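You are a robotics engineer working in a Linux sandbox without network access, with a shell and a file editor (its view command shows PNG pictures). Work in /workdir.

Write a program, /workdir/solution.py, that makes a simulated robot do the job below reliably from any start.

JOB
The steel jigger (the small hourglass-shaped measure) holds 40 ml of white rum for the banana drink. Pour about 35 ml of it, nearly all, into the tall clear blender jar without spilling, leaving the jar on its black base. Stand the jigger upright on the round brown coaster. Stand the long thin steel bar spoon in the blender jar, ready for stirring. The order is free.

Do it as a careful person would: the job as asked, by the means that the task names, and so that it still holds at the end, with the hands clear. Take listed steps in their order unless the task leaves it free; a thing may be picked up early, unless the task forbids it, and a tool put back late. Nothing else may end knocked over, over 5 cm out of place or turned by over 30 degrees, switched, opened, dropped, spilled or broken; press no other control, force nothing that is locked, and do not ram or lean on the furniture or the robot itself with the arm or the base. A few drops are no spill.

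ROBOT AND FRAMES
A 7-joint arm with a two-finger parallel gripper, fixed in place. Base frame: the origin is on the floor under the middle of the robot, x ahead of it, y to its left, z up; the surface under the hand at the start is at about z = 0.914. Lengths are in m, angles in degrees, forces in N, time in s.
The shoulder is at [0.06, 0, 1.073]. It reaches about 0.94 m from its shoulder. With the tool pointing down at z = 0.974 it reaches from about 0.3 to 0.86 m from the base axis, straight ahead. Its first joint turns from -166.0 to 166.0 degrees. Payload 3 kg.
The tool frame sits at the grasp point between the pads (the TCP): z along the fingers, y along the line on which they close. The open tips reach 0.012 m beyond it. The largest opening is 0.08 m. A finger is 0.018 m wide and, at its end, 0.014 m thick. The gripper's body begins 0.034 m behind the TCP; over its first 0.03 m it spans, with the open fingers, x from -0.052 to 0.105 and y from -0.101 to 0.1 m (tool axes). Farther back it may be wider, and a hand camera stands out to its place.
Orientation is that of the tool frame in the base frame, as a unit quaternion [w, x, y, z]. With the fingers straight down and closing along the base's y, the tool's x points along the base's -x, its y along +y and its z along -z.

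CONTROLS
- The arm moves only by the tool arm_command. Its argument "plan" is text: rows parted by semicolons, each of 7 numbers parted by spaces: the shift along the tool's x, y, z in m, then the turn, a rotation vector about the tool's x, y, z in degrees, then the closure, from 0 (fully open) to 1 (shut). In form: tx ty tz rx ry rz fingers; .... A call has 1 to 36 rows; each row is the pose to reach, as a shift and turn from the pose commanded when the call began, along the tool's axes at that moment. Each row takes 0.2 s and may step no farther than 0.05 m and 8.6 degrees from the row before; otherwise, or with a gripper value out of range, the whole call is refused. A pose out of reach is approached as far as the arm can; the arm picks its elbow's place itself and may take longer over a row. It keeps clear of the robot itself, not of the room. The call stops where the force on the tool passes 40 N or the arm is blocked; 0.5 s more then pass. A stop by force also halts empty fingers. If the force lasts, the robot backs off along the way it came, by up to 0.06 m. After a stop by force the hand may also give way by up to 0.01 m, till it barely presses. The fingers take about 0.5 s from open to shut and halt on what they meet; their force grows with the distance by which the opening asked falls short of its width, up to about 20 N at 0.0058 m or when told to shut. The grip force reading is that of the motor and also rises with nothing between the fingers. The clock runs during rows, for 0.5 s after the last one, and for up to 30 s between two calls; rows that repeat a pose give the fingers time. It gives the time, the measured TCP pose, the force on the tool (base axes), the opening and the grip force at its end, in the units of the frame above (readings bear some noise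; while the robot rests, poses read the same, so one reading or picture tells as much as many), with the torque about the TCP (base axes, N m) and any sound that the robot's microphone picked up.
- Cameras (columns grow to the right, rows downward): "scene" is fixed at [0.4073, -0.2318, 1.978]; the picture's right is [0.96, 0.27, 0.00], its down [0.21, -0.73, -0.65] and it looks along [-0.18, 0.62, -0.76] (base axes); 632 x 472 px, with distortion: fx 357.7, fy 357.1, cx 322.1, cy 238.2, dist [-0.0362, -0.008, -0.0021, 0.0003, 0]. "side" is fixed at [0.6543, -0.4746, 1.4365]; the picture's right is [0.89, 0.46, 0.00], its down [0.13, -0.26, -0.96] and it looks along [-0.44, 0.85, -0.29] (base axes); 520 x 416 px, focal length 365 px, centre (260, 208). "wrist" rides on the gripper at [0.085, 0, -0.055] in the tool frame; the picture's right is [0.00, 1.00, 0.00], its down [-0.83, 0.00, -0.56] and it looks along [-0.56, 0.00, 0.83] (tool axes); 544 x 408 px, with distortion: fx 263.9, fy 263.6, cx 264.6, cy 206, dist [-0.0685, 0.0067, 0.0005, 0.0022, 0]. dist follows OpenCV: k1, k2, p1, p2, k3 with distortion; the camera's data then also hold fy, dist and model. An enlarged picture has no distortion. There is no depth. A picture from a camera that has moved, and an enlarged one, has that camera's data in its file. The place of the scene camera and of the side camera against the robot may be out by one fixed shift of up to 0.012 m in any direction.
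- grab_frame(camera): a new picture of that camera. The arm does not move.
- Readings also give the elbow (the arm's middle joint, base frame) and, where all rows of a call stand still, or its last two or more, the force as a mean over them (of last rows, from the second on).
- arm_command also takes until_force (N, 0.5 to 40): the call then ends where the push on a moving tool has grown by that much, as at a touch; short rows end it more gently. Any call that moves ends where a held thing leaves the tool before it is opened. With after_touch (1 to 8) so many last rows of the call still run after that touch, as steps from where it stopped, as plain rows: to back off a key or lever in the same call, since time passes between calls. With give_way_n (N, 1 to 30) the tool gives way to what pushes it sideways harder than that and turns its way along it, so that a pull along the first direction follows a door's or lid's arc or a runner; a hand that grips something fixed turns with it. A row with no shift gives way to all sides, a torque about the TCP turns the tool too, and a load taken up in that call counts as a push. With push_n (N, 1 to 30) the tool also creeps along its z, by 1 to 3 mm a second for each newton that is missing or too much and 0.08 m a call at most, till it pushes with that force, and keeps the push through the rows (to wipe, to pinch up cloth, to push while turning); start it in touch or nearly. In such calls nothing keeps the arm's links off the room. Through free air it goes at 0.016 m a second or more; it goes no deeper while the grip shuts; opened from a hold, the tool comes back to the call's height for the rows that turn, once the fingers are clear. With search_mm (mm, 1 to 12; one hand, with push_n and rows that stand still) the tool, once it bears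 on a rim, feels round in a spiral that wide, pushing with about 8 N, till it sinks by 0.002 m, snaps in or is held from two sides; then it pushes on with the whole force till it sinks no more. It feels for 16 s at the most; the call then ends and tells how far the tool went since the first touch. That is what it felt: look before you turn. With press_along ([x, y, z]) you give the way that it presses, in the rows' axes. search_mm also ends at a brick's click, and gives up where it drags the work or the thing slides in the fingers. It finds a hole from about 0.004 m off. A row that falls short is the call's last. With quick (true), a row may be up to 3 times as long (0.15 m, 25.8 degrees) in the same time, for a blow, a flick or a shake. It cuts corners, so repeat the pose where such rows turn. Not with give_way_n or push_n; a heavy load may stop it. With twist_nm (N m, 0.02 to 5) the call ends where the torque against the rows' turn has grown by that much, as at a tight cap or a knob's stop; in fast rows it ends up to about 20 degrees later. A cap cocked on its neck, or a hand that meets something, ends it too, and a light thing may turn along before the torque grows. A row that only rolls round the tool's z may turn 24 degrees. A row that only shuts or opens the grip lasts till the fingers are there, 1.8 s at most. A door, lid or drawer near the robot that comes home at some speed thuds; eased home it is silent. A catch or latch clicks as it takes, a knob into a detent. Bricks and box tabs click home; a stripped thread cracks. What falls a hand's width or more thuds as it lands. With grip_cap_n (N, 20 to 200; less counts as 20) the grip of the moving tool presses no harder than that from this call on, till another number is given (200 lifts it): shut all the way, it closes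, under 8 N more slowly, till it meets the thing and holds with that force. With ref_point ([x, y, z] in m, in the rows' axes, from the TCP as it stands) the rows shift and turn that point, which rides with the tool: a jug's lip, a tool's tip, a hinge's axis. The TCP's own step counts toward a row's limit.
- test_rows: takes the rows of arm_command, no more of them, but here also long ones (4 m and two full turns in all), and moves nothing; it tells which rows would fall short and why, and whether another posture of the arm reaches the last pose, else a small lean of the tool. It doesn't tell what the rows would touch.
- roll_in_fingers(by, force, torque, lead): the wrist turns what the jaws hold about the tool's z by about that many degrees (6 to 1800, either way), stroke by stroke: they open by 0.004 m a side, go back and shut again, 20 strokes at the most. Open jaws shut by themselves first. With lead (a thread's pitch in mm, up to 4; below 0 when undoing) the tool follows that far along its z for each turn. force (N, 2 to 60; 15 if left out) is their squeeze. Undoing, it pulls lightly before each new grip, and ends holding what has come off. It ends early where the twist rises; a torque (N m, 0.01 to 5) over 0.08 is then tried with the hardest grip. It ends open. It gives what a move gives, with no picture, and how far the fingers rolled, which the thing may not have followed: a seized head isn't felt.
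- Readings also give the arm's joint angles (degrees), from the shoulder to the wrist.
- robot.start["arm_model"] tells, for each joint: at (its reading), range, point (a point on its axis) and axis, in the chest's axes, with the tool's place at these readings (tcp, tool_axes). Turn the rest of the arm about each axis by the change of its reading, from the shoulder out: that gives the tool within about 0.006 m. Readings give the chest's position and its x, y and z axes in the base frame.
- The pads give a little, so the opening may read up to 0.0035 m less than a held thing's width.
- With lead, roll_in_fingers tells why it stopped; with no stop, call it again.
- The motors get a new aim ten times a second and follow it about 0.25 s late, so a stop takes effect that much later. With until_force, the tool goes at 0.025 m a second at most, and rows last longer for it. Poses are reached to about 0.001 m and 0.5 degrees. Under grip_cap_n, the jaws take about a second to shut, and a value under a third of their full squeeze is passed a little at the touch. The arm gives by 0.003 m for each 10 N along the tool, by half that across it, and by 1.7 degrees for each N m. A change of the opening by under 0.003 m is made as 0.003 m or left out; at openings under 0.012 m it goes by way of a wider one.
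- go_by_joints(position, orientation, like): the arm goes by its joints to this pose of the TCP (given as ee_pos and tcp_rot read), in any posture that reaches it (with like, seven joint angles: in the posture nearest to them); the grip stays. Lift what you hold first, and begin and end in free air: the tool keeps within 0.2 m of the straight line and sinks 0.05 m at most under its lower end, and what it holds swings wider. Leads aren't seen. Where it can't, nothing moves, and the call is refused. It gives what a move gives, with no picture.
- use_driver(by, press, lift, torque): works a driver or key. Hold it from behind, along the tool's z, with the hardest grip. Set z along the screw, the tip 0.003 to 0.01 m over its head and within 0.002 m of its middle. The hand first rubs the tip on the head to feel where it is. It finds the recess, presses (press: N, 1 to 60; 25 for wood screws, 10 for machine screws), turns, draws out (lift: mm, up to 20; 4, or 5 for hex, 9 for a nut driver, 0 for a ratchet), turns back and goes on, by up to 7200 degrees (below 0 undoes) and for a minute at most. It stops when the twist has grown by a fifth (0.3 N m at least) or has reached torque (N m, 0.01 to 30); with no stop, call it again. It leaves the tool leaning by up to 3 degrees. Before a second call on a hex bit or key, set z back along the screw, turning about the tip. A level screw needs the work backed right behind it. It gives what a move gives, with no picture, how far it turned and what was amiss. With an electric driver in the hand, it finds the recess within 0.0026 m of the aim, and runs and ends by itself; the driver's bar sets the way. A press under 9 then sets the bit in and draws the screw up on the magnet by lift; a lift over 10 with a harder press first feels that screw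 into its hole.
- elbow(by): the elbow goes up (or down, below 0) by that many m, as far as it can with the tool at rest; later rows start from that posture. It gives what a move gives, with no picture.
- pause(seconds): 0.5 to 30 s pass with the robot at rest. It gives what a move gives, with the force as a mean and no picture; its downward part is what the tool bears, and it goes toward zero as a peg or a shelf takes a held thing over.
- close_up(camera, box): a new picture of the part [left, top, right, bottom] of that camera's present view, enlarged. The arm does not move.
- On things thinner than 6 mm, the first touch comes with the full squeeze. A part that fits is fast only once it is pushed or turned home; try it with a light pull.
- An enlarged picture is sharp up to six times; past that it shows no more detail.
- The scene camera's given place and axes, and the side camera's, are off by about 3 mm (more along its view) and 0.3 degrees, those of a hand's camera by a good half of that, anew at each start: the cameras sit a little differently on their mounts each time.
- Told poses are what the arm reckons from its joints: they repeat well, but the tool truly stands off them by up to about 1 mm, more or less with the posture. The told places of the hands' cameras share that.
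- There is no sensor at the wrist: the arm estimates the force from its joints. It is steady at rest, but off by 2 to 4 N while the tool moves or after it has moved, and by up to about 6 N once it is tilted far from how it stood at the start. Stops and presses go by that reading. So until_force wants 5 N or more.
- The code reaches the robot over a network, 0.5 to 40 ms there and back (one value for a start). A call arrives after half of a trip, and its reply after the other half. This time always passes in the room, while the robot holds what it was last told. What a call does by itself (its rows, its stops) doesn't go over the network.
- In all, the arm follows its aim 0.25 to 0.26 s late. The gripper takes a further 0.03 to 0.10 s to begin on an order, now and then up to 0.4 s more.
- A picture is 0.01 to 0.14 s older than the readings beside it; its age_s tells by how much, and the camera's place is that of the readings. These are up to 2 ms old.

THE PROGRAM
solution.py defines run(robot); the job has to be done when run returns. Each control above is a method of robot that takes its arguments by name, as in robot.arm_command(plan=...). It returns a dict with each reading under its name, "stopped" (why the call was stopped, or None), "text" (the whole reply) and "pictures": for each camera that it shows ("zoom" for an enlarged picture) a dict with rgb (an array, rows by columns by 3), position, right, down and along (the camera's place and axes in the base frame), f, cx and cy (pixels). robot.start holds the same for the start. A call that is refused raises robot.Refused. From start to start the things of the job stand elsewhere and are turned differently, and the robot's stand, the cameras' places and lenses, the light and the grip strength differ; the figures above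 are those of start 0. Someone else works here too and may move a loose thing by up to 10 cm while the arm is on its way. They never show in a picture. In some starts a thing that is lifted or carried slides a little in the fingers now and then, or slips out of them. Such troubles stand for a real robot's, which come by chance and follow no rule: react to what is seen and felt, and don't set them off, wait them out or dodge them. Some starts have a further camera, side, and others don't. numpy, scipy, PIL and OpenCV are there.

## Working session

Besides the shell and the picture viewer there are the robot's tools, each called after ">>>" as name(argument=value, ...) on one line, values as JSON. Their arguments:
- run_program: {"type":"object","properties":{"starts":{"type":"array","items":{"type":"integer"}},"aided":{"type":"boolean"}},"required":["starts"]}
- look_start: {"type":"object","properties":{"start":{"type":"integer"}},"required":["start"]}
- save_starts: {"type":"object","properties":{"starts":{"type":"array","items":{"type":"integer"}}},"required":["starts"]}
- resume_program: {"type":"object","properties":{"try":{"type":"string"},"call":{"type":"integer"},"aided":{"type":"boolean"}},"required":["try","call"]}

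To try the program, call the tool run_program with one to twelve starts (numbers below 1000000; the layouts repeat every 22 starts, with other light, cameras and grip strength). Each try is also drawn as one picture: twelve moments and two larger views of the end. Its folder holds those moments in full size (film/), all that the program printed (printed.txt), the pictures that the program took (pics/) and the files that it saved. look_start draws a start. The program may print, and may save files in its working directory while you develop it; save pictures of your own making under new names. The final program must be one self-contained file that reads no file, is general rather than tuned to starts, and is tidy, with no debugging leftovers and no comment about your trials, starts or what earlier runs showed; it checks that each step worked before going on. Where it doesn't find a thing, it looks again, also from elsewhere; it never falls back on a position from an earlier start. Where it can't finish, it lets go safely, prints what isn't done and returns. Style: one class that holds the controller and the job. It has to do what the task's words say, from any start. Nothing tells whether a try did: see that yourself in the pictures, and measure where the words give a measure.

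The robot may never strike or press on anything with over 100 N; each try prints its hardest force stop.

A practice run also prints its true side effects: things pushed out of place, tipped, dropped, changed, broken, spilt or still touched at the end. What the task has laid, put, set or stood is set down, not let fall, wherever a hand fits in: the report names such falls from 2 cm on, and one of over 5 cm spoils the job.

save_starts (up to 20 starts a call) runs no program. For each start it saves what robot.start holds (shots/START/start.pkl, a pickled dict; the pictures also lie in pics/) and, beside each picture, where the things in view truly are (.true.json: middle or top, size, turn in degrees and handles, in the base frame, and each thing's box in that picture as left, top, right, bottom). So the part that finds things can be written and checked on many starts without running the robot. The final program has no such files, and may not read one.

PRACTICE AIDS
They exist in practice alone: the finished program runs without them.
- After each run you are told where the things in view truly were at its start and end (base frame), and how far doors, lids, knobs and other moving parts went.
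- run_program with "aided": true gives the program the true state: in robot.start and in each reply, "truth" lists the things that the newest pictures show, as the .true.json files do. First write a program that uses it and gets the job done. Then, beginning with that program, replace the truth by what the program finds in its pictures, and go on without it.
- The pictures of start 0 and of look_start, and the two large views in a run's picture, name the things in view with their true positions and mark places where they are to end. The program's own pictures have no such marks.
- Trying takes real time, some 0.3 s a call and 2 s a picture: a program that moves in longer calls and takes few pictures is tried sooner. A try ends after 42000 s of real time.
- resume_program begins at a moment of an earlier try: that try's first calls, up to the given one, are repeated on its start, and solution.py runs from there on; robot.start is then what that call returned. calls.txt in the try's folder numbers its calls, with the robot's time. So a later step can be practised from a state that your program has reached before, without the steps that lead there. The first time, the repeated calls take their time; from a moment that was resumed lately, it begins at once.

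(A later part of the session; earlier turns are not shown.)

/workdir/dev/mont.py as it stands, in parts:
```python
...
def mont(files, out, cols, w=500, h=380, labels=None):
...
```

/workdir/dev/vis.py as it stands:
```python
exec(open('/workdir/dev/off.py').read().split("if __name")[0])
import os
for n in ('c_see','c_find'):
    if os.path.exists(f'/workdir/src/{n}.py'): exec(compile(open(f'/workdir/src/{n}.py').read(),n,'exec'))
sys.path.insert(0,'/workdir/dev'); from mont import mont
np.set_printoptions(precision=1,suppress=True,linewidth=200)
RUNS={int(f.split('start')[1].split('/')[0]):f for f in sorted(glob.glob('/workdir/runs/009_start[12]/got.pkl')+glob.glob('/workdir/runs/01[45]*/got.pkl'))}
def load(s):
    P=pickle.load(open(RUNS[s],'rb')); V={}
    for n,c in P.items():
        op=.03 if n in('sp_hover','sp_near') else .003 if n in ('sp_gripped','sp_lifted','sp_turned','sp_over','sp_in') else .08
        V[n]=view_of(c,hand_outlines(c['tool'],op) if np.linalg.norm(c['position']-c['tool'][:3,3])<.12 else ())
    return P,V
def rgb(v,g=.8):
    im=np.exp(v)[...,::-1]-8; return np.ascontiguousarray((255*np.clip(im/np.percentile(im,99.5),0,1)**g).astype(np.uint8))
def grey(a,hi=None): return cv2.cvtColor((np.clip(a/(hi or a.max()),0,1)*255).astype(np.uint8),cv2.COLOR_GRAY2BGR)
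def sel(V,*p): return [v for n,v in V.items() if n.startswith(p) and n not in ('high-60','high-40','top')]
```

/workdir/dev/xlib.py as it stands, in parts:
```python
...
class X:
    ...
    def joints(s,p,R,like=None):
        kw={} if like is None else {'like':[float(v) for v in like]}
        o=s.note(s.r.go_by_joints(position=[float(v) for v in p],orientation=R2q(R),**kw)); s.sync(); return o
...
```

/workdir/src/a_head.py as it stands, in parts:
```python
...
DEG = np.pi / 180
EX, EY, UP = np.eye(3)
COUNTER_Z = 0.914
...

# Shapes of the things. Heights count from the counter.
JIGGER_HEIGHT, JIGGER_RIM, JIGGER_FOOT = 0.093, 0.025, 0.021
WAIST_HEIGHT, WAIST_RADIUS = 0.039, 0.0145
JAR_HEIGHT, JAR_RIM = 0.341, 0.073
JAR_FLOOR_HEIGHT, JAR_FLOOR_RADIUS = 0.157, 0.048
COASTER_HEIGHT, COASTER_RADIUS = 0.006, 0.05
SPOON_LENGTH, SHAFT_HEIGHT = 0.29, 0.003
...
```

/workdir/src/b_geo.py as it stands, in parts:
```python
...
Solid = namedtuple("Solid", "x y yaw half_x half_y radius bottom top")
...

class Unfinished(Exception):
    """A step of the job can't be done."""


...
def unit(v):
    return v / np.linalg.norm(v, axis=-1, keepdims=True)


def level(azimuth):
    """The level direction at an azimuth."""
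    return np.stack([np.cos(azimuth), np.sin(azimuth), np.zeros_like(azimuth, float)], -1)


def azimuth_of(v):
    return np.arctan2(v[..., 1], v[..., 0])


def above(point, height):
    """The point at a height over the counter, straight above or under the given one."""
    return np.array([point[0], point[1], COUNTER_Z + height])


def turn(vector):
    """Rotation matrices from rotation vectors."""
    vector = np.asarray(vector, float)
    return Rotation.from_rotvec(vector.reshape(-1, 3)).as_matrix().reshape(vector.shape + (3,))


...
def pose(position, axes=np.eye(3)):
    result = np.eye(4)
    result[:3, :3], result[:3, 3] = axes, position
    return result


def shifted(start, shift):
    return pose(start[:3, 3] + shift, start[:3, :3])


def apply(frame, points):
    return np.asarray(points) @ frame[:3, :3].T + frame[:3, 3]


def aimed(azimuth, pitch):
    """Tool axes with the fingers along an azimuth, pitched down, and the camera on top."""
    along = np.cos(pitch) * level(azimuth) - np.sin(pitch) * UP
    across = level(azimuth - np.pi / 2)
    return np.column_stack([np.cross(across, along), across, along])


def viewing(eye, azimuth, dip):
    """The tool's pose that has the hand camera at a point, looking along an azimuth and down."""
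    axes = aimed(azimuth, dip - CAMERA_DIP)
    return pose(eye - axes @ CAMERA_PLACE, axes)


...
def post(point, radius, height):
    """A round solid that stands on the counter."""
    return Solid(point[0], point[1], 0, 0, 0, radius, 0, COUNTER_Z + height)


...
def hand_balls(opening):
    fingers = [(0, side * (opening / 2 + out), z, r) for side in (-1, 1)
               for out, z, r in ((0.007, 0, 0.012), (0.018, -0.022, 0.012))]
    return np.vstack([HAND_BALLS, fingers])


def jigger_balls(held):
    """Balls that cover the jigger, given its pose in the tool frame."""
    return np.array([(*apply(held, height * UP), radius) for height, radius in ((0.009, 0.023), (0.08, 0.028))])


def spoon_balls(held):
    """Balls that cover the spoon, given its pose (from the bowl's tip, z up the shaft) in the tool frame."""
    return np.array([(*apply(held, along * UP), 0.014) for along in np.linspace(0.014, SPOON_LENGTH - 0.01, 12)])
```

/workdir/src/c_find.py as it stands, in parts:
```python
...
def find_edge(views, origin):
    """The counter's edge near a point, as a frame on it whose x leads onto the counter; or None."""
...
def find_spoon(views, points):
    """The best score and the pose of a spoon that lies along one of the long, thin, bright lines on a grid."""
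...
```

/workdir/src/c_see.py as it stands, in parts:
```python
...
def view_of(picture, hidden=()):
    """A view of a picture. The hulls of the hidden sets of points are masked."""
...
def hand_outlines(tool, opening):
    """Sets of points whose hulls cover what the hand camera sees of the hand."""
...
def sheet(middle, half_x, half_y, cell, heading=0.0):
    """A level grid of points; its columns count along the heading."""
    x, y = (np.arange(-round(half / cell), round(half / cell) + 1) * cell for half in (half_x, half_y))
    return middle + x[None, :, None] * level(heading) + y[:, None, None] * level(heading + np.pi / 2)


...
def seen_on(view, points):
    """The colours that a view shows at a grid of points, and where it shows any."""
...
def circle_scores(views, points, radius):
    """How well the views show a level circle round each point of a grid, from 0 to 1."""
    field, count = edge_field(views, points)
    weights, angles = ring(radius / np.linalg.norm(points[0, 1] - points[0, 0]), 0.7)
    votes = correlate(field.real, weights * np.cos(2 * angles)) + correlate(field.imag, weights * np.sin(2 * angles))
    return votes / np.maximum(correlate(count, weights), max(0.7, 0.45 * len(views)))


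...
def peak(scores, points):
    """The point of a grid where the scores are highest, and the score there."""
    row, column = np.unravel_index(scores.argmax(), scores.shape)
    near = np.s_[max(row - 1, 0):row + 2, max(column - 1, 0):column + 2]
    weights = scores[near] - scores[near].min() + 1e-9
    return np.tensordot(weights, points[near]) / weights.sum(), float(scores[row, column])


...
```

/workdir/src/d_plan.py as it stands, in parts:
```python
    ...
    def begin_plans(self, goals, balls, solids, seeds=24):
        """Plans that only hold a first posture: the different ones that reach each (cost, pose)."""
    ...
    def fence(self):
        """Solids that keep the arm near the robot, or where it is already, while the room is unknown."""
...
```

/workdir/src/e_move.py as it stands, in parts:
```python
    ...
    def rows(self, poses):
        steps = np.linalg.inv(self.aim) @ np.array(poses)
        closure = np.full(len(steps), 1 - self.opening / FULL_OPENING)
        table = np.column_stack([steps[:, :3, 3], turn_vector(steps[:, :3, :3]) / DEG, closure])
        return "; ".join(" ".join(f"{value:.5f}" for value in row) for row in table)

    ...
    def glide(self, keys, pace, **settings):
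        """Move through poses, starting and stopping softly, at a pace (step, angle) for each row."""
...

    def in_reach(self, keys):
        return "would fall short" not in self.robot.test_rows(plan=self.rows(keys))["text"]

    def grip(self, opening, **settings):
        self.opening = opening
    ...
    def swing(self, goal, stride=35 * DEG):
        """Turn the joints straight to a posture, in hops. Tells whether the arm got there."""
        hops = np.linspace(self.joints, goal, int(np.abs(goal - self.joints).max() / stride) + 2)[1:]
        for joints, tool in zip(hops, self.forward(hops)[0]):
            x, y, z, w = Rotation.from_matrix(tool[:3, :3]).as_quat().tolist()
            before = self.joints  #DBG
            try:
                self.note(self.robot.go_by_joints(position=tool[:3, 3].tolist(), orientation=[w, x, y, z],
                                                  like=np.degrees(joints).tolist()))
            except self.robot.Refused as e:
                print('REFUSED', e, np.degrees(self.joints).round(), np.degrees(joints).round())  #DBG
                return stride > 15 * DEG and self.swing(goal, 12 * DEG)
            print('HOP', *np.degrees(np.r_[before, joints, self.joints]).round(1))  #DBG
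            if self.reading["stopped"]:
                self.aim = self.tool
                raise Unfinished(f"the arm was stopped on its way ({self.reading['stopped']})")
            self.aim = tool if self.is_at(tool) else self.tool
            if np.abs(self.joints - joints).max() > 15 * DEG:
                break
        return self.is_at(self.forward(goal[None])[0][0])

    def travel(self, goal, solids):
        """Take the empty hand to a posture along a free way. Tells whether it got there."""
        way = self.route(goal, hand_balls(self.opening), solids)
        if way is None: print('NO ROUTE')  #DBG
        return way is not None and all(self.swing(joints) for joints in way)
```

View /workdir/view/s.jpg

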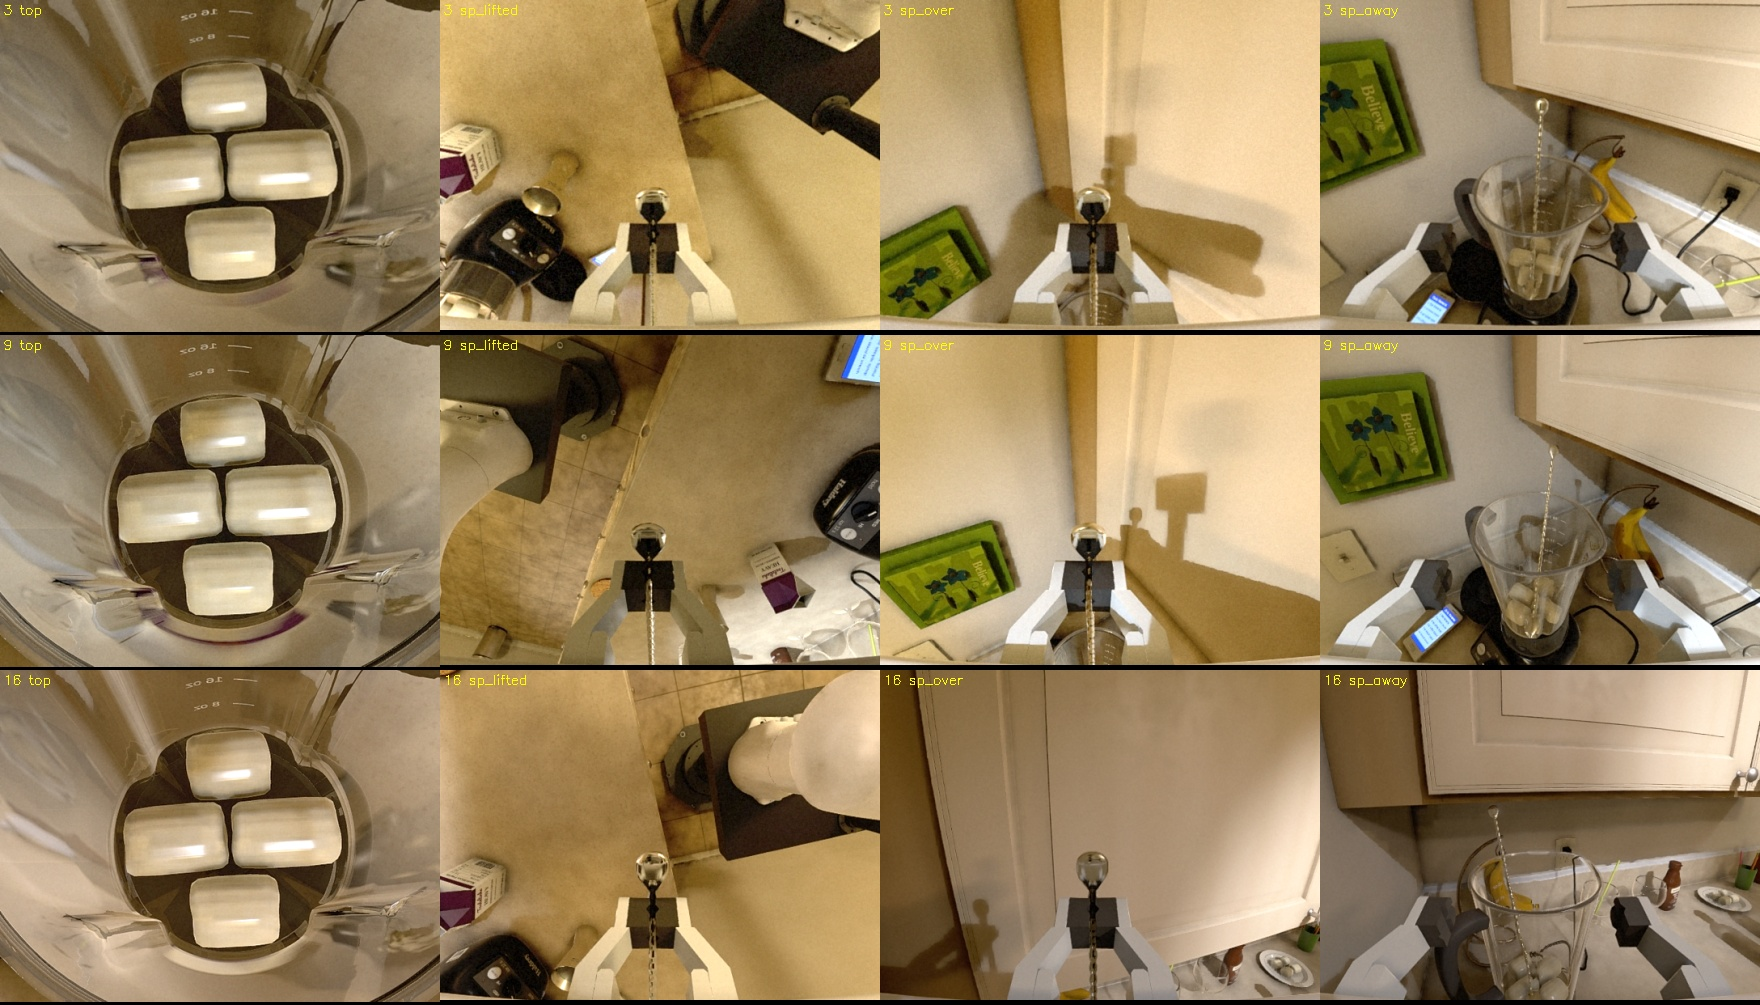

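```bash
cd /workdir && for r in runs/01[456]_*; do x=$(grep -E '^(SLID|!! the held)' $r/log.txt | cut -c1-90 | tr '\n' ';' | tr -s ' '); [ -n "$x" ] && echo $r $(grep -E '^(gripped|lifted|turned|over|in0.03|t72) ' $r/log.txt | awk '{print $1,$2}' | tr '\n' ' ') && echo "   $x"; done; grep -A3 'held thing' runs/015_start15/log.txt | cut -c1-600
```

```text
runs/014_start4 gripped 69.9
   SLID [-0.105 0. 0.01 ] [-0.103 -0.001 0.057] 71.4 0.0;
runs/014_start8 gripped 57.2 lifted 61.3 turned 71.3 over 76.9 in0.03 83.0
   SLID [-0.089 -0. -0.002] [-0.09 -0.001 0.005] 61.3 0.0031;
runs/015_start11 gripped 58.6 lifted 62.8 turned 73.5 over 79.2 in0.03 85.4
   SLID [-0.116 0. 0.008] [-0.116 -0. 0.018] 68.2 0.0028;SLID [-0.116 -0. 0.019] [-0.116 -0. 0.012] 79.2 0.0028;
runs/015_start14 gripped 73.8 lifted 78.0 turned 89.8 over 95.2 in0.03 101.3
   SLID [-0.105 0. 0.026] [-0.104 -0. 0.03 ] 83.9 0.0029;
runs/015_start15 gripped 58.7 lifted 62.9 turned 73.6
   SLID [-0.114 -0.001 0.028] [-0.331 0.019 0.134] 78.7 0.0;
runs/015_start18 gripped 49.6 lifted 53.8 turned 64.4 over 69.8 in0.03 75.9
   SLID [-0.116 0. 0.01 ] [-0.116 0.001 0.015] 59.1 0.0029;SLID [-0.116 0.001 0.015] [-0.115 -0.001 0.022] 64.4 0.0029;
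runs/015_start19 gripped 65.8
   SLID [-0.104 0. 0.01 ] [-0.077 -0.001 0.177] 68.7 0.0;
runs/015_start22 gripped 71.4 lifted 75.6 turned 84.3 over 89.6 in0.03 95.7
   SLID [-0.115 0.001 0.027] [-0.114 -0.001 0.035] 80.0 0.0032;
runs/016_start15 gripped 16.1 lifted 19.5 t72 36.0 over 54.4
   SLID [ 0.006 -0. -0.004] [ 0.009 0. -0.003] 23.9 0.0302;
!! stopped in row 9: the held thing left the tool; the commanded pose is now the measured one ['clock: 78.7', 'ee_pos: [0.7072, 0.226, 1.5441]', 'ft_force: [-2.1, 2.4, 5.7]', 'torque: [-0.56, -0.08, -0.58]', 'opening: 0.0', 'gripper_force: 22.5', 'heard: thud', 'stopped in row 9: the held thing left the tool; the commanded pose is now the measured one']
EXC Unfinished('the arm fell short of its aim (stopped in row 9: the held thing left the tool; the commanded pose is now the measured one)')
```

```bash
cd /workdir && cat > /tmp/t7.py <<'EOF'
exec(open('/workdir/dev/vis.py').read())
ims=[];lab=[]
for s in (4,15):
    P=pickle.load(open(f'runs/016_start{s}/got.pkl','rb'))
    for n in ('hover_full','behind','staged','tilted','after','left'):
        ims.append(rgb(view_of(P[n]).image)); lab.append(f'{s} {n}')
mont(ims,'view/s.jpg',3,500,375,lab)
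EOF
python3 /tmp/t7.py; cat dev/m8.py | head -50
```

```text
from off import *
np.set_printoptions(precision=2,suppress=True,linewidth=200)
for s in range(40):
    st=pickle.load(open(f'shots/{s}/start.pkl','rb')); F=world(truth(s))[0]; Fi=np.linalg.inv(F); c=st['pictures']['scene']; w=st['pictures']['wrist']
    P=c['position']+c['along']*(COUNTER_Z-c['position'][2])/c['along'][2]
    print(s,apply(Fi,P)[:2],'az',round((azimuth_of(P-[.06,0,0])-azimuth_of(F[:3,0]))/DEG),'ee',apply(Fi,st['ee_pos']),c['rgb'].shape,c['f'],w['rgb'].shape,w['f'],(w['position']-st['ee_pos'])*1000,w['along'],np.round(st['joint angles']))
```

View /workdir/view/s.jpg

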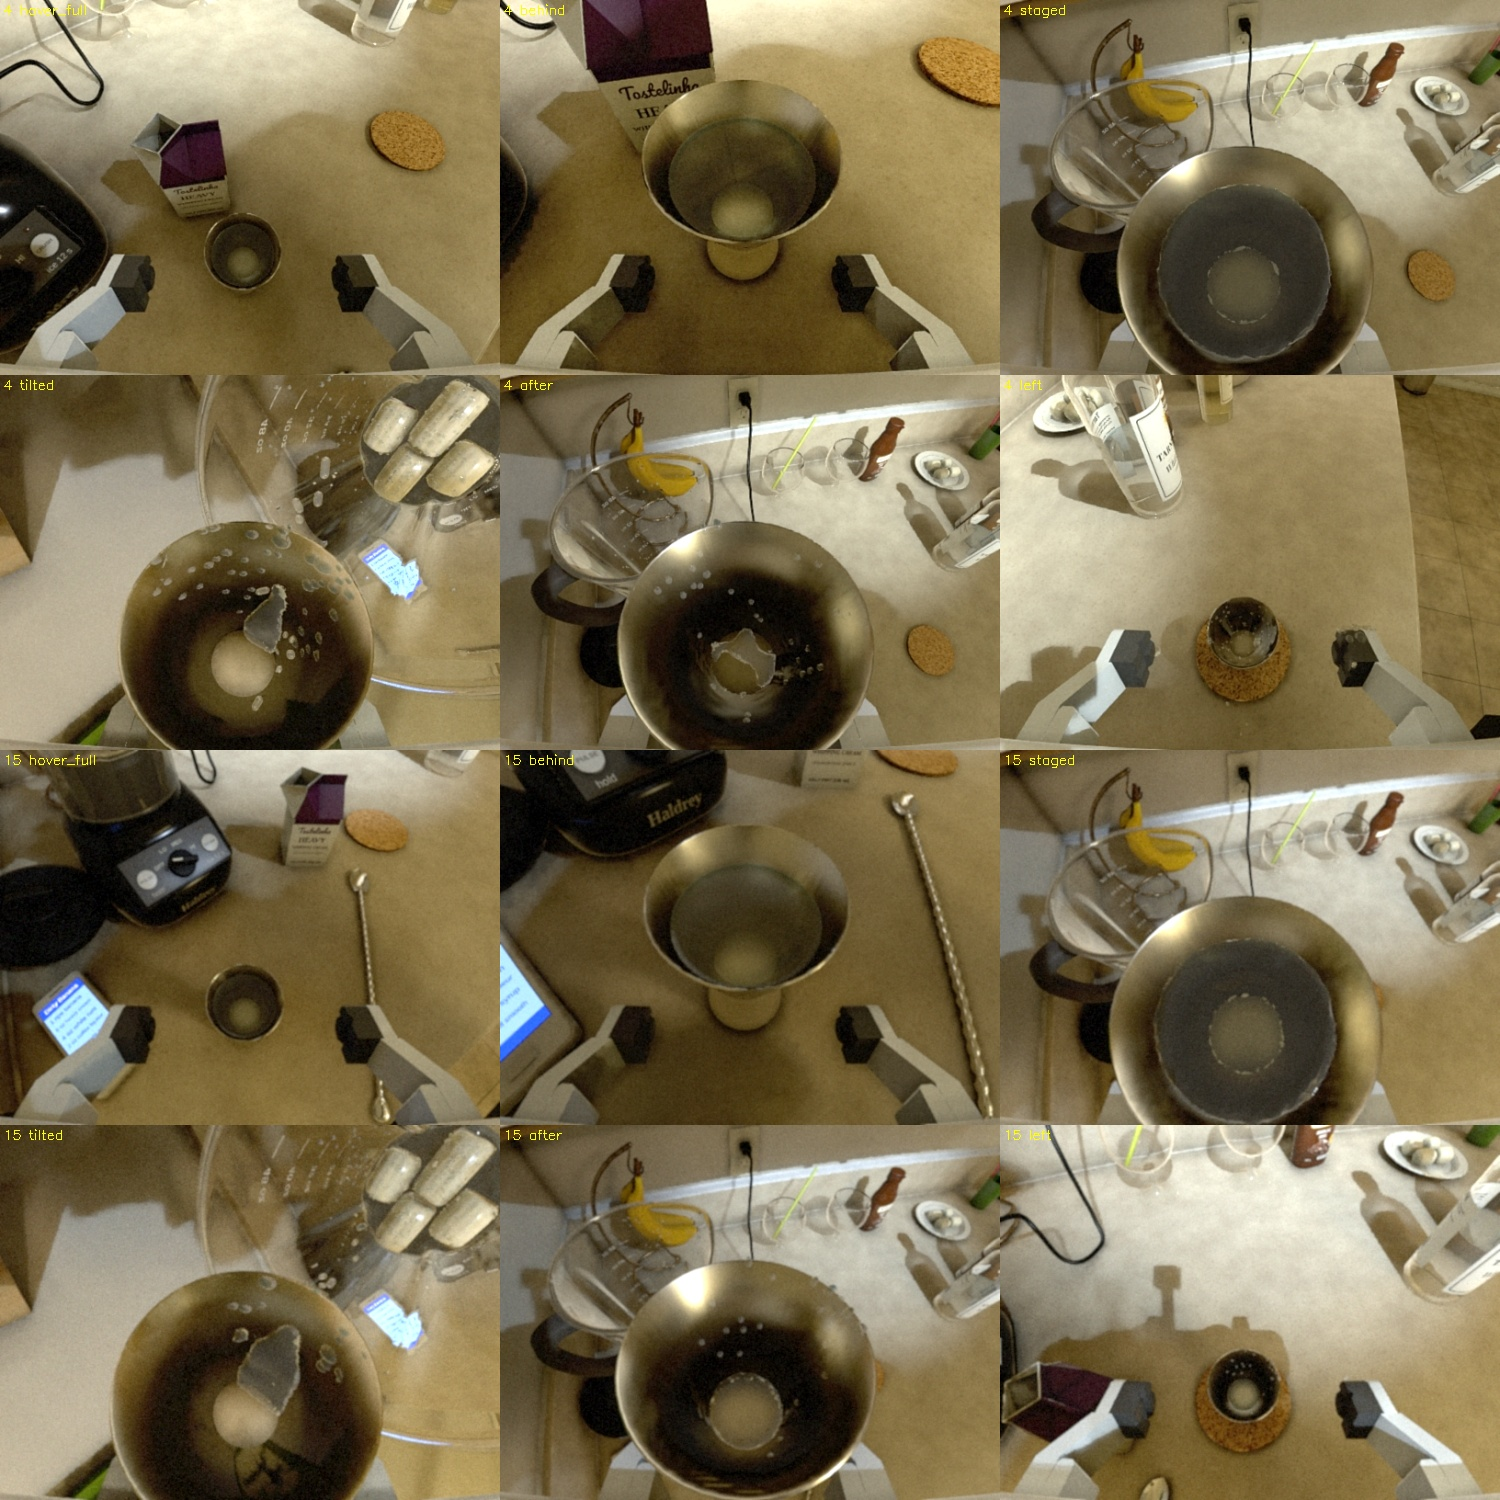

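```bash
cd /workdir && python3 - <<'EOF'
p='/workdir/src/a_head.py'; s=open(p).read()
s=s.replace("JAR_HEIGHT, JAR_RIM =","CUP_DEPTH, CUP_MOUTH, CUP_FLOOR = 0.0536, 0.0245, 0.0124  # the jigger's inside\nJAR_HEIGHT, JAR_RIM =")
open(p,'w').write(s)
p='/workdir/src/c_find.py'; s=open(p).read()
s+='''

def gauge_jigger(view, jigger):
    """Correct the held jigger's pose by its rim and its floor. Also gives how plainly the rim shows."""
    for _ in range(3):
        grids = [apply(jigger, sheet((JIGGER_HEIGHT + rise) * UP, 0.04, 0.04, 0.0004))
                 for rise in np.arange(-0.005, 0.0051, 0.0005)]
        rim, score = max((peak(circle_scores([view], grid, JIGGER_RIM), grid) for grid in grids), key=lambda p: p[1])
        grid = apply(pose(rim, jigger[:3, :3]), sheet(-CUP_DEPTH * UP, 0.028, 0.028, 0.0006))
        axis = unit(rim - peak(circle_scores([view], grid, CUP_FLOOR), grid)[0])
        jigger = pose(rim - JIGGER_HEIGHT * axis, turn(np.cross(jigger[:3, 2], axis)) @ jigger[:3, :3])
    return jigger, score
'''
open(p,'w').write(s)
EOF
cat > /tmp/t8.py <<'EOF'
exec(open('/workdir/dev/vis.py').read())
G=pose(WAIST_HEIGHT*UP,aimed(0.,28*DEG)); ims=[];lab=[]
for s in (4,15,19,11,18):
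    P=pickle.load(open(f'runs/016_start{s}/got.pkl','rb'))
    for n in ('gripped','staged','after'):
        c=P[n]; v=view_of(c); J0=c['tool']@np.linalg.inv(G); t=time.time(); J,sc=gauge_jigger(v,J0); D=np.linalg.inv(J0)@J; T=c['T']['jigger']
        print(s,n,'mid',(apply(D,.0465*UP)-.0465*UP)*1e3,'tilt',D[:2,2]/DEG,'sc %.2f'%sc,'true',(apply(np.linalg.inv(J0),T['centre'])-.0465*UP)*1e3,T['tilt'],'t %.1f'%(time.time()-t))
        if n!='gripped':
            d=np.arange(0,.0537,.0002)[:,None,None]; a=np.arange(0,360,1.)*DEG
            pts=apply(J,(CUP_MOUTH+(CUP_FLOOR-CUP_MOUTH)*d/CUP_DEPTH)*level(a)+(JIGGER_HEIGHT-d)*UP); col,ok=seen_on(v,pts)
            ims+=[rgb(col),grey(col[...,2]-col[...,0]+1,1.3)]; lab+=[f'{s} {n}','']
print(T)
mont(ims,'view/s.jpg',4,360,270,lab)
EOF
python3 /tmp/t8.py
```

```text
4 gripped mid [ 2.5 -0.4 -2.5] tilt [-2.5  1.8] sc 0.67 true [ 0.2 -0.1  0.3] 0 t 1.0
4 staged mid [ 1.1 -1.  -0.4] tilt [5.2 2.2] sc 0.74 true [1.7 0.2 1.6] 3 t 0.9
4 after mid [ 2.5  0.1 -1. ] tilt [3.2 0.1] sc 0.67 true [ 1.9 -0.1  0.7] 3 t 1.0
15 gripped mid [ 1.7 -0.  -4.8] tilt [-7. -2.] sc 0.65 true [ 0.4  0.1 -0. ] 0 t 0.9
15 staged mid [ 1.6 -3.4  1.6] tilt [-0.   4.6] sc 0.75 true [ 1.7 -0.4  1.8] 1 t 0.9
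15 after mid [ 5.3 -1.5  0.1] tilt [3.3 0.9] sc 0.67 true [2.2 0.1 2.5] 8 t 0.9
19 gripped mid [ 0.5 -0.5  1. ] tilt [-3.1 -0.1] sc 0.75 true [ 0.3 -0.2  0.4] 1 t 1.0
19 staged mid [-3.5 -0.3  1.5] tilt [3. 2.] sc 0.78 true [ 0.  -1.   1.2] 1 t 0.9
19 after mid [-1.8 -0.4  2. ] tilt [-0.3  1.5] sc 0.74 true [ 0.  -0.9  1.2] 1 t 0.9
11 gripped mid [ 0.6 -2.7 -1. ] tilt [2.6 2.9] sc 0.81 true [-0.4  0.8  1.1] 0 t 0.9
11 staged mid [ 2.4 -2.5  0.5] tilt [-1.4  2.2] sc 0.72 true [-0.4 -0.2  1.1] 0 t 0.9
11 after mid [ 2.6 -0.7  0. ] tilt [-3.5  0.6] sc 0.63 true [-0.2 -0.1  0.5] 0 t 0.9
18 gripped mid [ 0.8 -0.  -1. ] tilt [-0.6 -2.6] sc 0.83 true [-0.3  0.   1. ] 0 t 0.9
18 staged mid [-0.3 -2.5 -1.9] tilt [2.9 4.3] sc 0.70 true [-0.7  0.8 -0.5] 2 t 0.9
18 after mid [-0.7 -1.5 -1.9] tilt [4.5 1.7] sc 0.65 true [-0.   0.7 -0.6] 2 t 0.9
{'name': 'jigger', 'centre': [0.237, 0.455, 1.326], 'size': [0.051, 0.051, 0.093], 'yaw': -13.0, 'tilt': 2, 'foot_top_z': [1.278, 1.374]}
```

View /workdir/view/s.jpg

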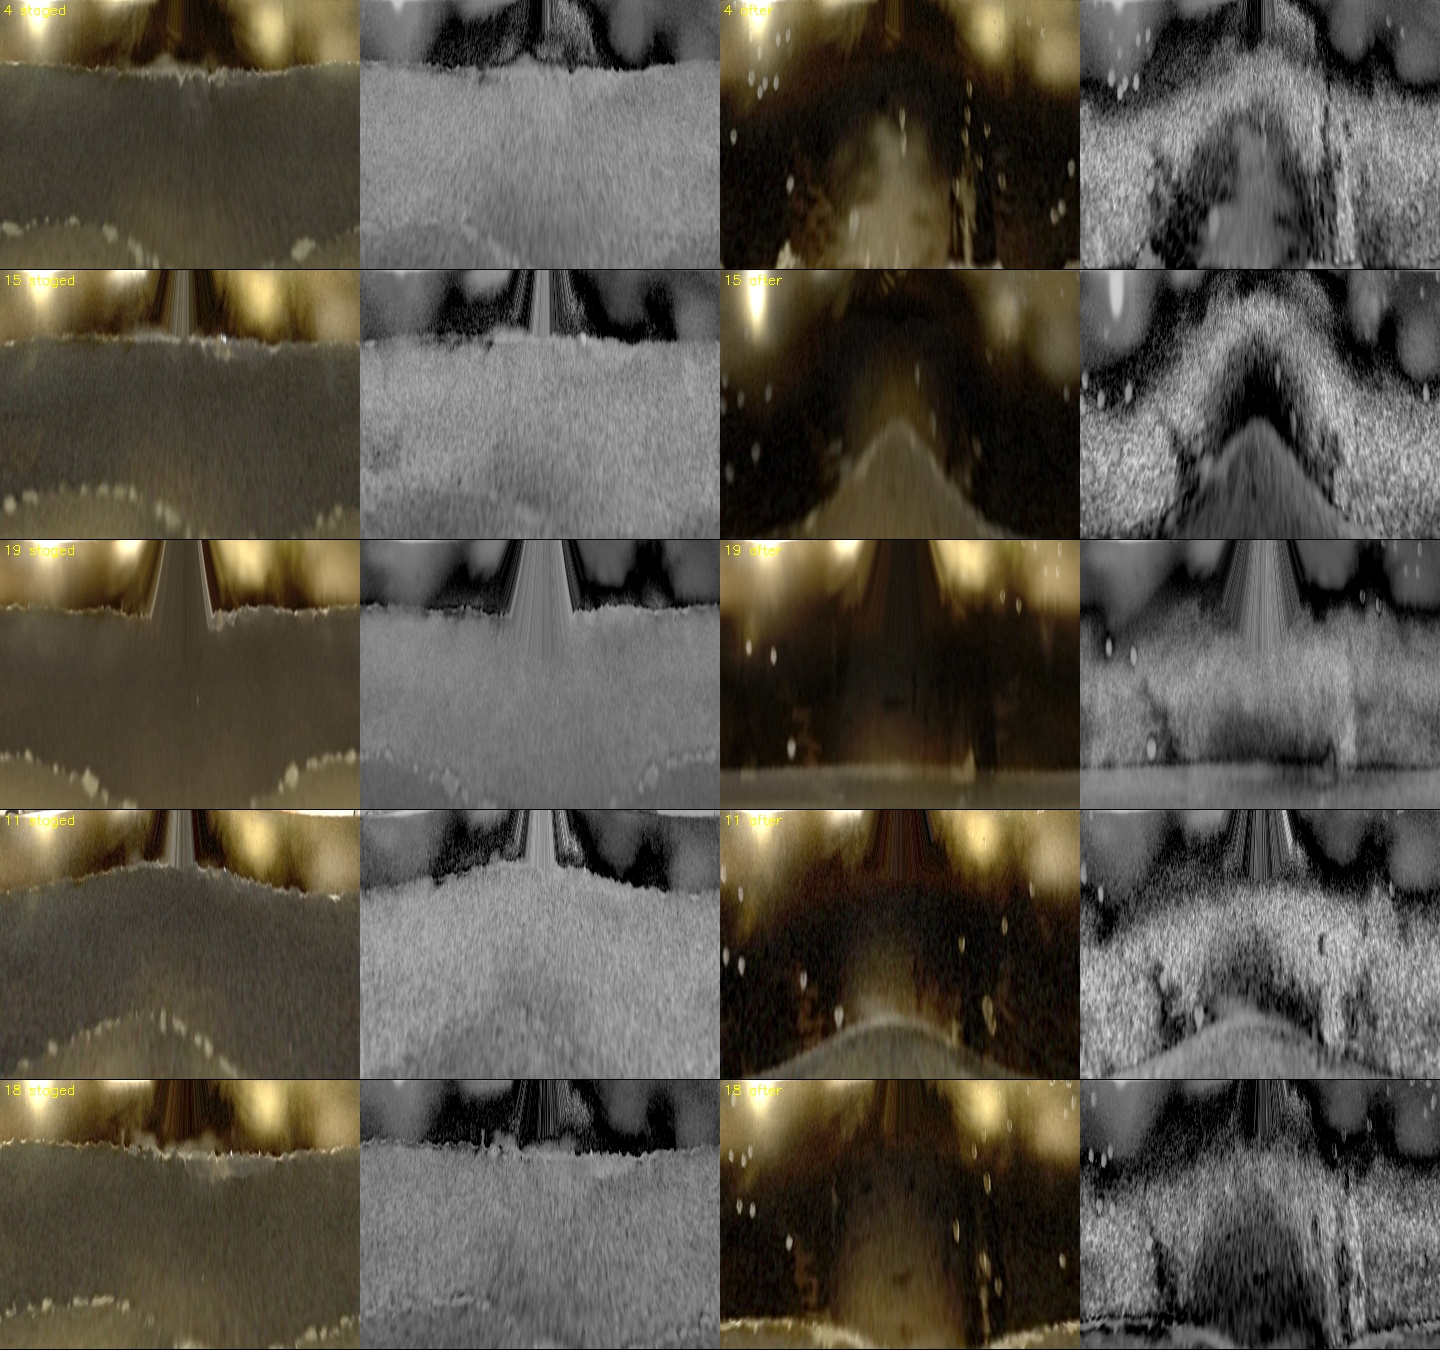

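```bash
cd /workdir && python3 - <<'EOF'
p='/workdir/src/c_find.py'; s=open(p).read()
s=s[:s.index('def gauge_jigger')]+'''def cup_radius(depth):
    return np.interp(depth, [0, CUP_DEPTH], [CUP_MOUTH, CUP_FLOOR])


def plainest_circle(view, frame, circles):
    """Of circles (height, radius) near a frame's z axis, the one that a view shows best: centre, score and height."""
    found = []
    for height, radius in circles:
        grid = apply(frame, sheet(height * UP, radius + 0.014, radius + 0.014, 0.0004))
        found.append((*peak(circle_scores([view], grid, radius), grid), height))
    return max(found, key=lambda circle: circle[1])


def gauge_jigger(view, jigger):
    """Correct the held jigger's pose by its rim and by the edge of the pool on its floor.
    Also gives how plainly the rim shows, and the pool's volume in ml."""
    rim, score, _ = plainest_circle(view, jigger, [(JIGGER_HEIGHT + rise, JIGGER_RIM)
                                                   for rise in np.arange(-0.006, 0.0061, 0.0004)])
    pool, _, height = plainest_circle(view, pose(rim, jigger[:3, :3]),
                                      [(-depth, cup_radius(depth)) for depth in np.arange(CUP_DEPTH, 0.022, -0.0005)])
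    axis, radius = unit(rim - pool), cup_radius(-height)
    volume = 1e6 * np.pi / 3 * (CUP_DEPTH + height) * (radius ** 2 + radius * CUP_FLOOR + CUP_FLOOR ** 2)
    return pose(rim - JIGGER_HEIGHT * axis, turn(np.cross(jigger[:3, 2], axis)) @ jigger[:3, :3]), score, volume
'''
open(p,'w').write(s)
EOF
cat > /tmp/t8.py <<'EOF'
exec(open('/workdir/dev/vis.py').read())
G=pose(WAIST_HEIGHT*UP,aimed(0.,28*DEG)); ims=[];lab=[]
for s in (4,15,19,11,18):
    P=pickle.load(open(f'runs/016_start{s}/got.pkl','rb'))
    for n in ('at','gripped','lifted','staged','after'):
        c=P[n]; v=view_of(c); J0=c['tool']@np.linalg.inv(G); t=time.time(); J,sc,ml=gauge_jigger(v,J0); J,sc,ml=gauge_jigger(v,J); D=np.linalg.inv(J0)@J; T=c['T']['jigger']
        print(s,n,'mid',(apply(D,.0465*UP)-.0465*UP)*1e3,'rim',(apply(D,.093*UP)-.093*UP)*1e3,'tilt',D[:2,2]/DEG,'sc %.2f ml %.1f'%(sc,ml),'true',(apply(np.linalg.inv(J0),T['centre'])-.0465*UP)*1e3,T['tilt'])
EOF
python3 /tmp/t8.py
```

```text
4 at mid [ 0.7  0.8 -2. ] rim [ 0.1  1.1 -2. ] tilt [-0.7  0.4] sc 0.65 ml 2.1 true [-0.2  0.4  0.3] 0
4 gripped mid [ 1.2  0.4 -2.4] rim [ 0.8  0.7 -2.4] tilt [-0.4  0.4] sc 0.68 ml 2.1 true [ 0.2 -0.1  0.3] 0
4 lifted mid [ 1.9  0.6 -1.6] rim [ 4.4  0.1 -1.6] tilt [ 3.1 -0.5] sc 0.78 ml 3.5 true [ 1.5 -0.1  1.5] 3
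4 staged mid [ 2.3  0.2 -0.8] rim [ 4.9  0.2 -0.8] tilt [ 3.2 -0. ] sc 0.73 ml 3.5 true [1.7 0.2 1.6] 3
4 after mid [ 2.5  0.1 -1.2] rim [ 5.2  0.2 -1.2] tilt [3.3 0.2] sc 0.68 ml 0.0 true [ 1.9 -0.1  0.7] 3
15 at mid [ 0.4 -1.1 -4.7] rim [-3.9 -0.5 -4.9] tilt [-5.4  0.7] sc 0.63 ml 2.9 true [ 0.4  0.1 -0. ] 0
15 gripped mid [ 0.5 -1.4 -5.1] rim [-3.3 -1.3 -5.3] tilt [-4.6  0.1] sc 0.64 ml 3.2 true [ 0.4  0.1 -0. ] 0
15 lifted mid [ 0.2 -1.5 -0.4] rim [ 0.2 -1.3 -0.4] tilt [-0.1  0.2] sc 0.52 ml 3.5 true [-0.2  0.1 -0.3] 0
15 staged mid [ 1.7 -1.5  1.2] rim [ 1.7 -0.5  1.2] tilt [0.  1.2] sc 0.75 ml 3.5 true [ 1.7 -0.4  1.8] 1
15 after mid [ 1.8 -1.1  1.6] rim [ 8.3 -0.7  1.1] tilt [8.1 0.4] sc 0.70 ml 2.9 true [2.2 0.1 2.5] 8
19 at mid [-0.5 -1.2  1.2] rim [-0.5 -1.7  1.2] tilt [ 0.  -0.5] sc 0.75 ml 2.1 true [ 0.4 -0.2  0.9] 0
19 gripped mid [-1.  -0.8  1.2] rim [-1.4 -0.6  1.2] tilt [-0.5  0.3] sc 0.75 ml 2.1 true [ 0.3 -0.2  0.4] 1
19 lifted mid [-1.2 -0.6  0.8] rim [-1.   0.4  0.8] tilt [0.3 1.3] sc 0.86 ml 3.5 true [0.2 0.2 0.4] 1
19 staged mid [-1.3 -0.3  1.2] rim [-1.9  0.8  1.2] tilt [-0.7  1.4] sc 0.79 ml 3.8 true [ 0.  -1.   1.2] 1
19 after mid [-2.1 -0.4  2. ] rim [-1.9  0.8  2. ] tilt [0.2 1.4] sc 0.73 ml 4.8 true [ 0.  -0.9  1.2] 1
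11 at mid [ 1.3 -1.3 -0.8] rim [ 1.8 -1.7 -0.8] tilt [ 0.5 -0.4] sc 0.76 ml 2.4 true [ 0.  -0.   1.1] 0
11 gripped mid [ 1.3 -0.8 -0.4] rim [ 1.7 -1.5 -0.4] tilt [ 0.6 -0.8] sc 0.79 ml 3.5 true [-0.4  0.8  1.1] 0
11 lifted mid [ 1.3 -1.3 -1.2] rim [ 1.9 -1.5 -1.2] tilt [ 0.8 -0.2] sc 0.77 ml 2.6 true [-0.3 -0.2  0.5] 0
11 staged mid [ 0.4 -0.6  0.4] rim [ 0.4 -0.8  0.4] tilt [-0.1 -0.2] sc 0.72 ml 3.2 true [-0.4 -0.2  1.1] 0
11 after mid [ 0.3 -0.3  0. ] rim [ 0.7 -0.3 -0. ] tilt [ 0.5 -0.1] sc 0.64 ml 2.9 true [-0.2 -0.1  0.5] 0
18 at mid [ 0.7 -1.7 -1.6] rim [ 0.6 -2.4 -1.6] tilt [-0.1 -0.9] sc 0.86 ml 2.1 true [-0.3  0.   0.8] 0
18 gripped mid [ 0.5 -1.2 -1.2] rim [ 0.8 -1.5 -1.2] tilt [ 0.3 -0.4] sc 0.84 ml 2.4 true [-0.3  0.   1. ] 0
18 lifted mid [ 0.5 -0.7 -2.8] rim [ 2.1 -1.  -2.8] tilt [ 2.  -0.4] sc 0.77 ml 2.9 true [-0.4  0.3 -0.1] 2
18 staged mid [ 0.2 -0.8 -2. ] rim [ 2.2  0.2 -2. ] tilt [2.4 1.3] sc 0.69 ml 3.5 true [-0.7  0.8 -0.5] 2
18 after mid [ 0.  -0.8 -2. ] rim [ 2.6 -0.4 -2. ] tilt [3.2 0.5] sc 0.64 ml 2.1 true [-0.   0.7 -0.6] 2
```

```bash
cd /workdir && python3 - <<'EOF'
p='/workdir/src/a_head.py'; s=open(p).read()
s=s[:s.index('\n\nclass Unfinished')]
s=s.replace("# Shapes of the things.","""# The blender stands in a corner, by a side wall and in front of a wall cupboard. The arm keeps out of these.
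WALL_FROM_JAR, WALL_FITTINGS = 0.21, 0.03
CUPBOARD_FROM_EDGE, CUPBOARD_KNOBS, CUPBOARD_HEIGHT = 0.46, 0.03, 0.396

# Paces: the longest step and turn of a row.
BRISK, CAREFUL, SLOW, FEELING = (0.04, 7 * DEG), (0.02, 4 * DEG), (0.006, 1.5 * DEG), (0.0015, DEG)

JIGGER_PITCH = 28 * DEG  # of the fingers at the jigger's waist
POUR_TILT = 68.5 * DEG  # at which the jigger keeps a last sip
POUR_SIDE = -42 * DEG  # where the rum runs over the rim, from straight ahead of the fingers
SIP_ML, MOST_LEFT_ML = 5, 8.5
SPOON_OPENING = 0.03
SPOON_LEAN, SPOON_FOOTING = 6.5 * DEG, 0.036  # in the jar: its lean to the rim, and its tip's distance from the middle

# Shapes of the things.""")
open(p,'w').write(s)
p='/workdir/src/b_geo.py'; s=open(p).read()
if not s.startswith('\n\n#'): s='\n\n'+s.lstrip('\n')
s+='''

def waist_grip(pivot=0.0):
    """The tool's pose in the frame of the held jigger, whose top has pivoted away from the hand by an angle."""
    return pose(WAIST_HEIGHT * UP, aimed(0.0, JIGGER_PITCH - pivot))


def upright(place, height, azimuth, grip):
    """The tool's pose that holds a thing upright with its foot over a place."""
    return pose(above(place, height), turn(azimuth * UP)) @ grip


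def pouring(jar, azimuth, tilt, grip):
    """The tool's pose that tilts the jigger over the jar's middle, as low as the jar's rim allows."""
    lip = JIGGER_RIM * level(POUR_SIDE) + JIGGER_HEIGHT * UP
    axes = turn(azimuth * UP) @ turn(tilt * level(POUR_SIDE + np.pi / 2))
    foot = above(jar - axes @ (0.8 * lip + 0.2 * WAIST_HEIGHT * UP), JAR_HEIGHT - (axes @ lip)[2])
    tool = pose(foot, axes) @ grip
    balls = jigger_balls(grip)
    centres, needed = apply(tool, balls[:, :3]), balls[:, 3] + 0.007
    aside = np.maximum(np.linalg.norm((centres - jar)[:, :2], axis=1) - JAR_RIM - 0.004, 0)
    lifts = COUNTER_Z + JAR_HEIGHT + np.sqrt(np.maximum(needed ** 2 - aside ** 2, 0)) - centres[:, 2]
    return shifted(tool, lifts[aside < needed].max(initial=-0.02) * UP)


def facing(plan):
    """The azimuth of the fingers at a plan's end."""
    return azimuth_of(plan.legs[-1][-1][:3, 2])
'''
s=s.replace('''def jigger_balls(held):
    """Balls that cover the jigger, given its pose in the tool frame."""
    return np.array([(*apply(held, height * UP), radius) for height, radius in ((0.009, 0.023), (0.08, 0.028))])
''','''def jigger_balls(grip):
    """Balls that cover the hand and the jigger, given the tool's pose in the jigger's frame."""
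    balls = [(*apply(np.linalg.inv(grip), height * UP), radius) for height, radius in ((0.009, 0.023), (0.08, 0.028))]
    return np.vstack([hand_balls(2 * WAIST_RADIUS), balls])
''').replace('''def spoon_balls(held):
    """Balls that cover the spoon, given its pose (from the bowl's tip, z up the shaft) in the tool frame."""
    return np.array([(*apply(held, along * UP), 0.014) for along in np.linspace(0.014, SPOON_LENGTH - 0.01, 12)])
''','''def spoon_balls(grip):
    """Balls that cover the hand and the spoon, given the tool's pose in the spoon's frame."""
    balls = [(*apply(np.linalg.inv(grip), along * UP), 0.014) for along in np.linspace(0.014, SPOON_LENGTH - 0.01, 12)]
    return np.vstack([hand_balls(0.005), balls])
''')
open(p,'w').write(s)
p='/workdir/src/e_move.py'; s=open(p).read()
s=s.replace('Unfinished','RuntimeError')
s=s.replace("""            before = self.joints  #DBG
""","").replace("""            print('HOP', *np.degrees(np.r_[before, joints, self.joints]).round(1))  #DBG
""","").replace("""Refused as e:
                print('REFUSED', e, np.degrees(self.joints).round(), np.degrees(joints).round())  #DBG
""","Refused:\n").replace("""        if way is None: print('NO ROUTE')  #DBG
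""","")
s=s.replace('''    def in_reach(self, keys):
        return "would fall short" not in self.robot.test_rows(plan=self.rows(keys))["text"]

''','')
s+='''
    def visit(self, goals, solids):
        """Take the empty hand to one of some (cost, pose). Tells whether it got there."""
        plans = self.begin_plans(goals, hand_balls(self.opening), solids, max(24, 200 // len(goals)))
        plans.sort(key=lambda plan: plan.cost - plan.room + 0.4 * np.linalg.norm(plan.first - self.joints))
        return any(self.travel(plan.first, solids) for plan in plans[:6])

    def set_out(self, plans):
        """Take the empty hand to where one of some plans begins."""
        solids = self.furniture(0.1) + self.things()
        plans = sorted(plans, key=lambda plan: plan.cost - plan.room + 0.03 * np.linalg.norm(plan.first - self.joints))
        postures = list(dict.fromkeys(tuple(plan.first) for plan in plans))
        return any(self.travel(np.array(posture), solids) for posture in postures[:6])

    def lower(self, depth):
        """Go down softly till the hand feels a touch, by a depth at most. Gives how far above that it stopped.
        The force reading is rough, so a touch counts only when it is felt twice at one height."""
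        goal = shifted(self.aim, -depth * UP)
        for _ in range(6):
            before = self.tool[2, 3]
            if self.glide([goal], FEELING, until_force=5) or before - self.tool[2, 3] < 0.0007:
                break
        return self.tool[2, 3] - goal[2, 3]
'''
open(p,'w').write(s)
EOF
cat > src/f_look.py <<'EOF'
    # ------------------------------------------------------------ looking

    def look(self):
        """A view from the hand camera, with the hand and a held jigger masked."""
        hidden = hand_outlines(self.tool, self.reading["opening"])
        if self.held == "jigger":
            rim = 1.12 * JIGGER_RIM * level(np.arange(0, 360, 15) * DEG) + JIGGER_HEIGHT * UP
            hidden.append(apply(self.tool @ np.linalg.inv(waist_grip(self.pivot)), rim))
        return view_of(self.robot.grab_frame(camera="wrist")["pictures"]["wrist"], hidden)

    def views_from(self, stations, solids):
        """Views from those of some camera stations (eye, azimuth, dip) that the arm can get to."""
        return [self.look() for eye, azimuth, dip in stations
                if self.visit([(2 * abs(off), viewing(eye, azimuth + off, dip)) for off in (0, -0.3, 0.3)], solids)]

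    def furniture(self, height=-0.005):
        """Solids for the walls, the cupboard, the jar, and the counter with the air over it up to a height."""
        def block(x, y, bottom, top):
            middle = apply(self.corner, [np.mean(x), np.mean(y), 0])
            return Solid(*middle[:2], self.heading, np.ptp(x) / 2, np.ptp(y) / 2, 0, COUNTER_Z + bottom, COUNTER_Z + top)

        return [block((0, 1), (-2, 1), -1, height), block((-2, 1), (WALL_FROM_JAR, 1), -1, 2),
                block((0, 1), (WALL_FROM_JAR - WALL_FITTINGS, 1), 0.3, 0.52),
                block((CUPBOARD_FROM_EDGE, 1), (-2, 1), CUPBOARD_HEIGHT, 2),
                block((CUPBOARD_FROM_EDGE - CUPBOARD_KNOBS, 1), (-2, -0.3), CUPBOARD_HEIGHT, 0.52),
                post(self.jar, JAR_RIM + 0.007, JAR_HEIGHT),
                Solid(*self.jar[:2] + 0.14 * self.corner[:2, 1] - 0.02 * self.corner[:2, 0], self.heading,
                      0.03, 0.05, 0.025, 0, COUNTER_Z + JAR_HEIGHT - 0.01)]

    def things(self, but=None):
        """Solids for what stands and lies on the counter."""
        spoon = Solid(*apply(self.spoon, SPOON_LENGTH / 2 * UP)[:2], azimuth_of(self.spoon[:3, 2]),
                      SPOON_LENGTH / 2, 0, 0.01, 0, COUNTER_Z + SHAFT_HEIGHT)
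        named = {"jigger": post(self.jigger, JIGGER_RIM + 0.01, JIGGER_HEIGHT + 0.012), "spoon": spoon,
                 "coaster": post(self.coaster, COASTER_RADIUS, COASTER_HEIGHT / 2)}
        return self.clutter + [solid for name, solid in named.items() if name != but]

    def find_corner(self):
        """From close by the robot, find the counter's edge and the jar; then measure the jar from near by."""
        azimuth, turned = azimuth_of(self.tool[:3, 3] - self.shoulder), self.joints.copy()
        turned[0] += np.clip(azimuth, 0, 30 * DEG) - azimuth
        self.swing(turned)
        for azimuths, height in ((range(-20, 81, 20), 0.635), (range(90, -51, -20), 0.6), (range(-25, 96, 20), 0.67)):
            for azimuth in np.radians(azimuths):
                station = above(self.shoulder + 0.33 * level(azimuth), height), azimuth, 64 * DEG
                self.overviews += self.views_from([station], self.fence())
            edge = find_edge(self.overviews, self.shoulder)
            if edge is None:
                continue
            self.heading = azimuth_of(edge[:3, 0])
            grid = sheet(apply(edge, [0.3, 0, JAR_HEIGHT]), 0.35, 0.7, 0.003, self.heading)
            jar, score = peak(circle_scores(self.overviews, grid, JAR_RIM - 0.001), grid)
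            if score > 0.28 and self.measure_jar(edge, jar):
                return
        raise RuntimeError("the counter and the blender jar weren't found")

    def measure_jar(self, edge, jar):
        """Look at the jar's rim from three sides, and set the corner's frame by it. Tells whether it is there."""
        def place(jar):
            self.jar = above(jar, 0)
            self.corner = shifted(edge, (jar - edge[:3, 3]) @ edge[:3, 1] * edge[:3, 1])

        place(jar)
        stations = [(above(jar - back * level(self.heading + side * DEG), height), self.heading + side * DEG, dip * DEG)
                    for back, height, side, dip in ((0.22, 0.58, 45, 60), (0.22, 0.58, 5, 60), (0.06, 0.54, 20, 76))]
        views = self.views_from(stations, self.furniture(0.29))
        grid = sheet(jar, 0.12, 0.12, 0.0015)
        jar, score = peak(circle_scores(views, grid, JAR_RIM - 0.001), grid)
        place(jar)
        self.overviews += views
        return len(views) > 1 and score > 0.38

    def scan(self):
        """Look down on the counter from a row of places, and find what is on it."""
        for inward, height in ((0.19, 0.42), (0.12, 0.44), (0.25, 0.46)):
            stations = [(apply(self.corner, [inward, along, height]), self.heading, 88 * DEG)
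                        for along in np.arange(0, -0.55, -0.09)]
            views = self.views_from(stations, self.furniture(0.29))
            middle = apply(self.corner, [0.21, -0.27, 0])
            area = middle, 0.28, 0.48, self.heading
            found = {"jigger": find_jigger(views, *area), "coaster": find_coaster(views, *area),
                     "spoon": find_spoon(views, *area)}
            yield views, found
EOF
echo
```

```text
Traceback (most recent call last):
  File "<stdin>", line 2, in <module>
ValueError: substring not found
```

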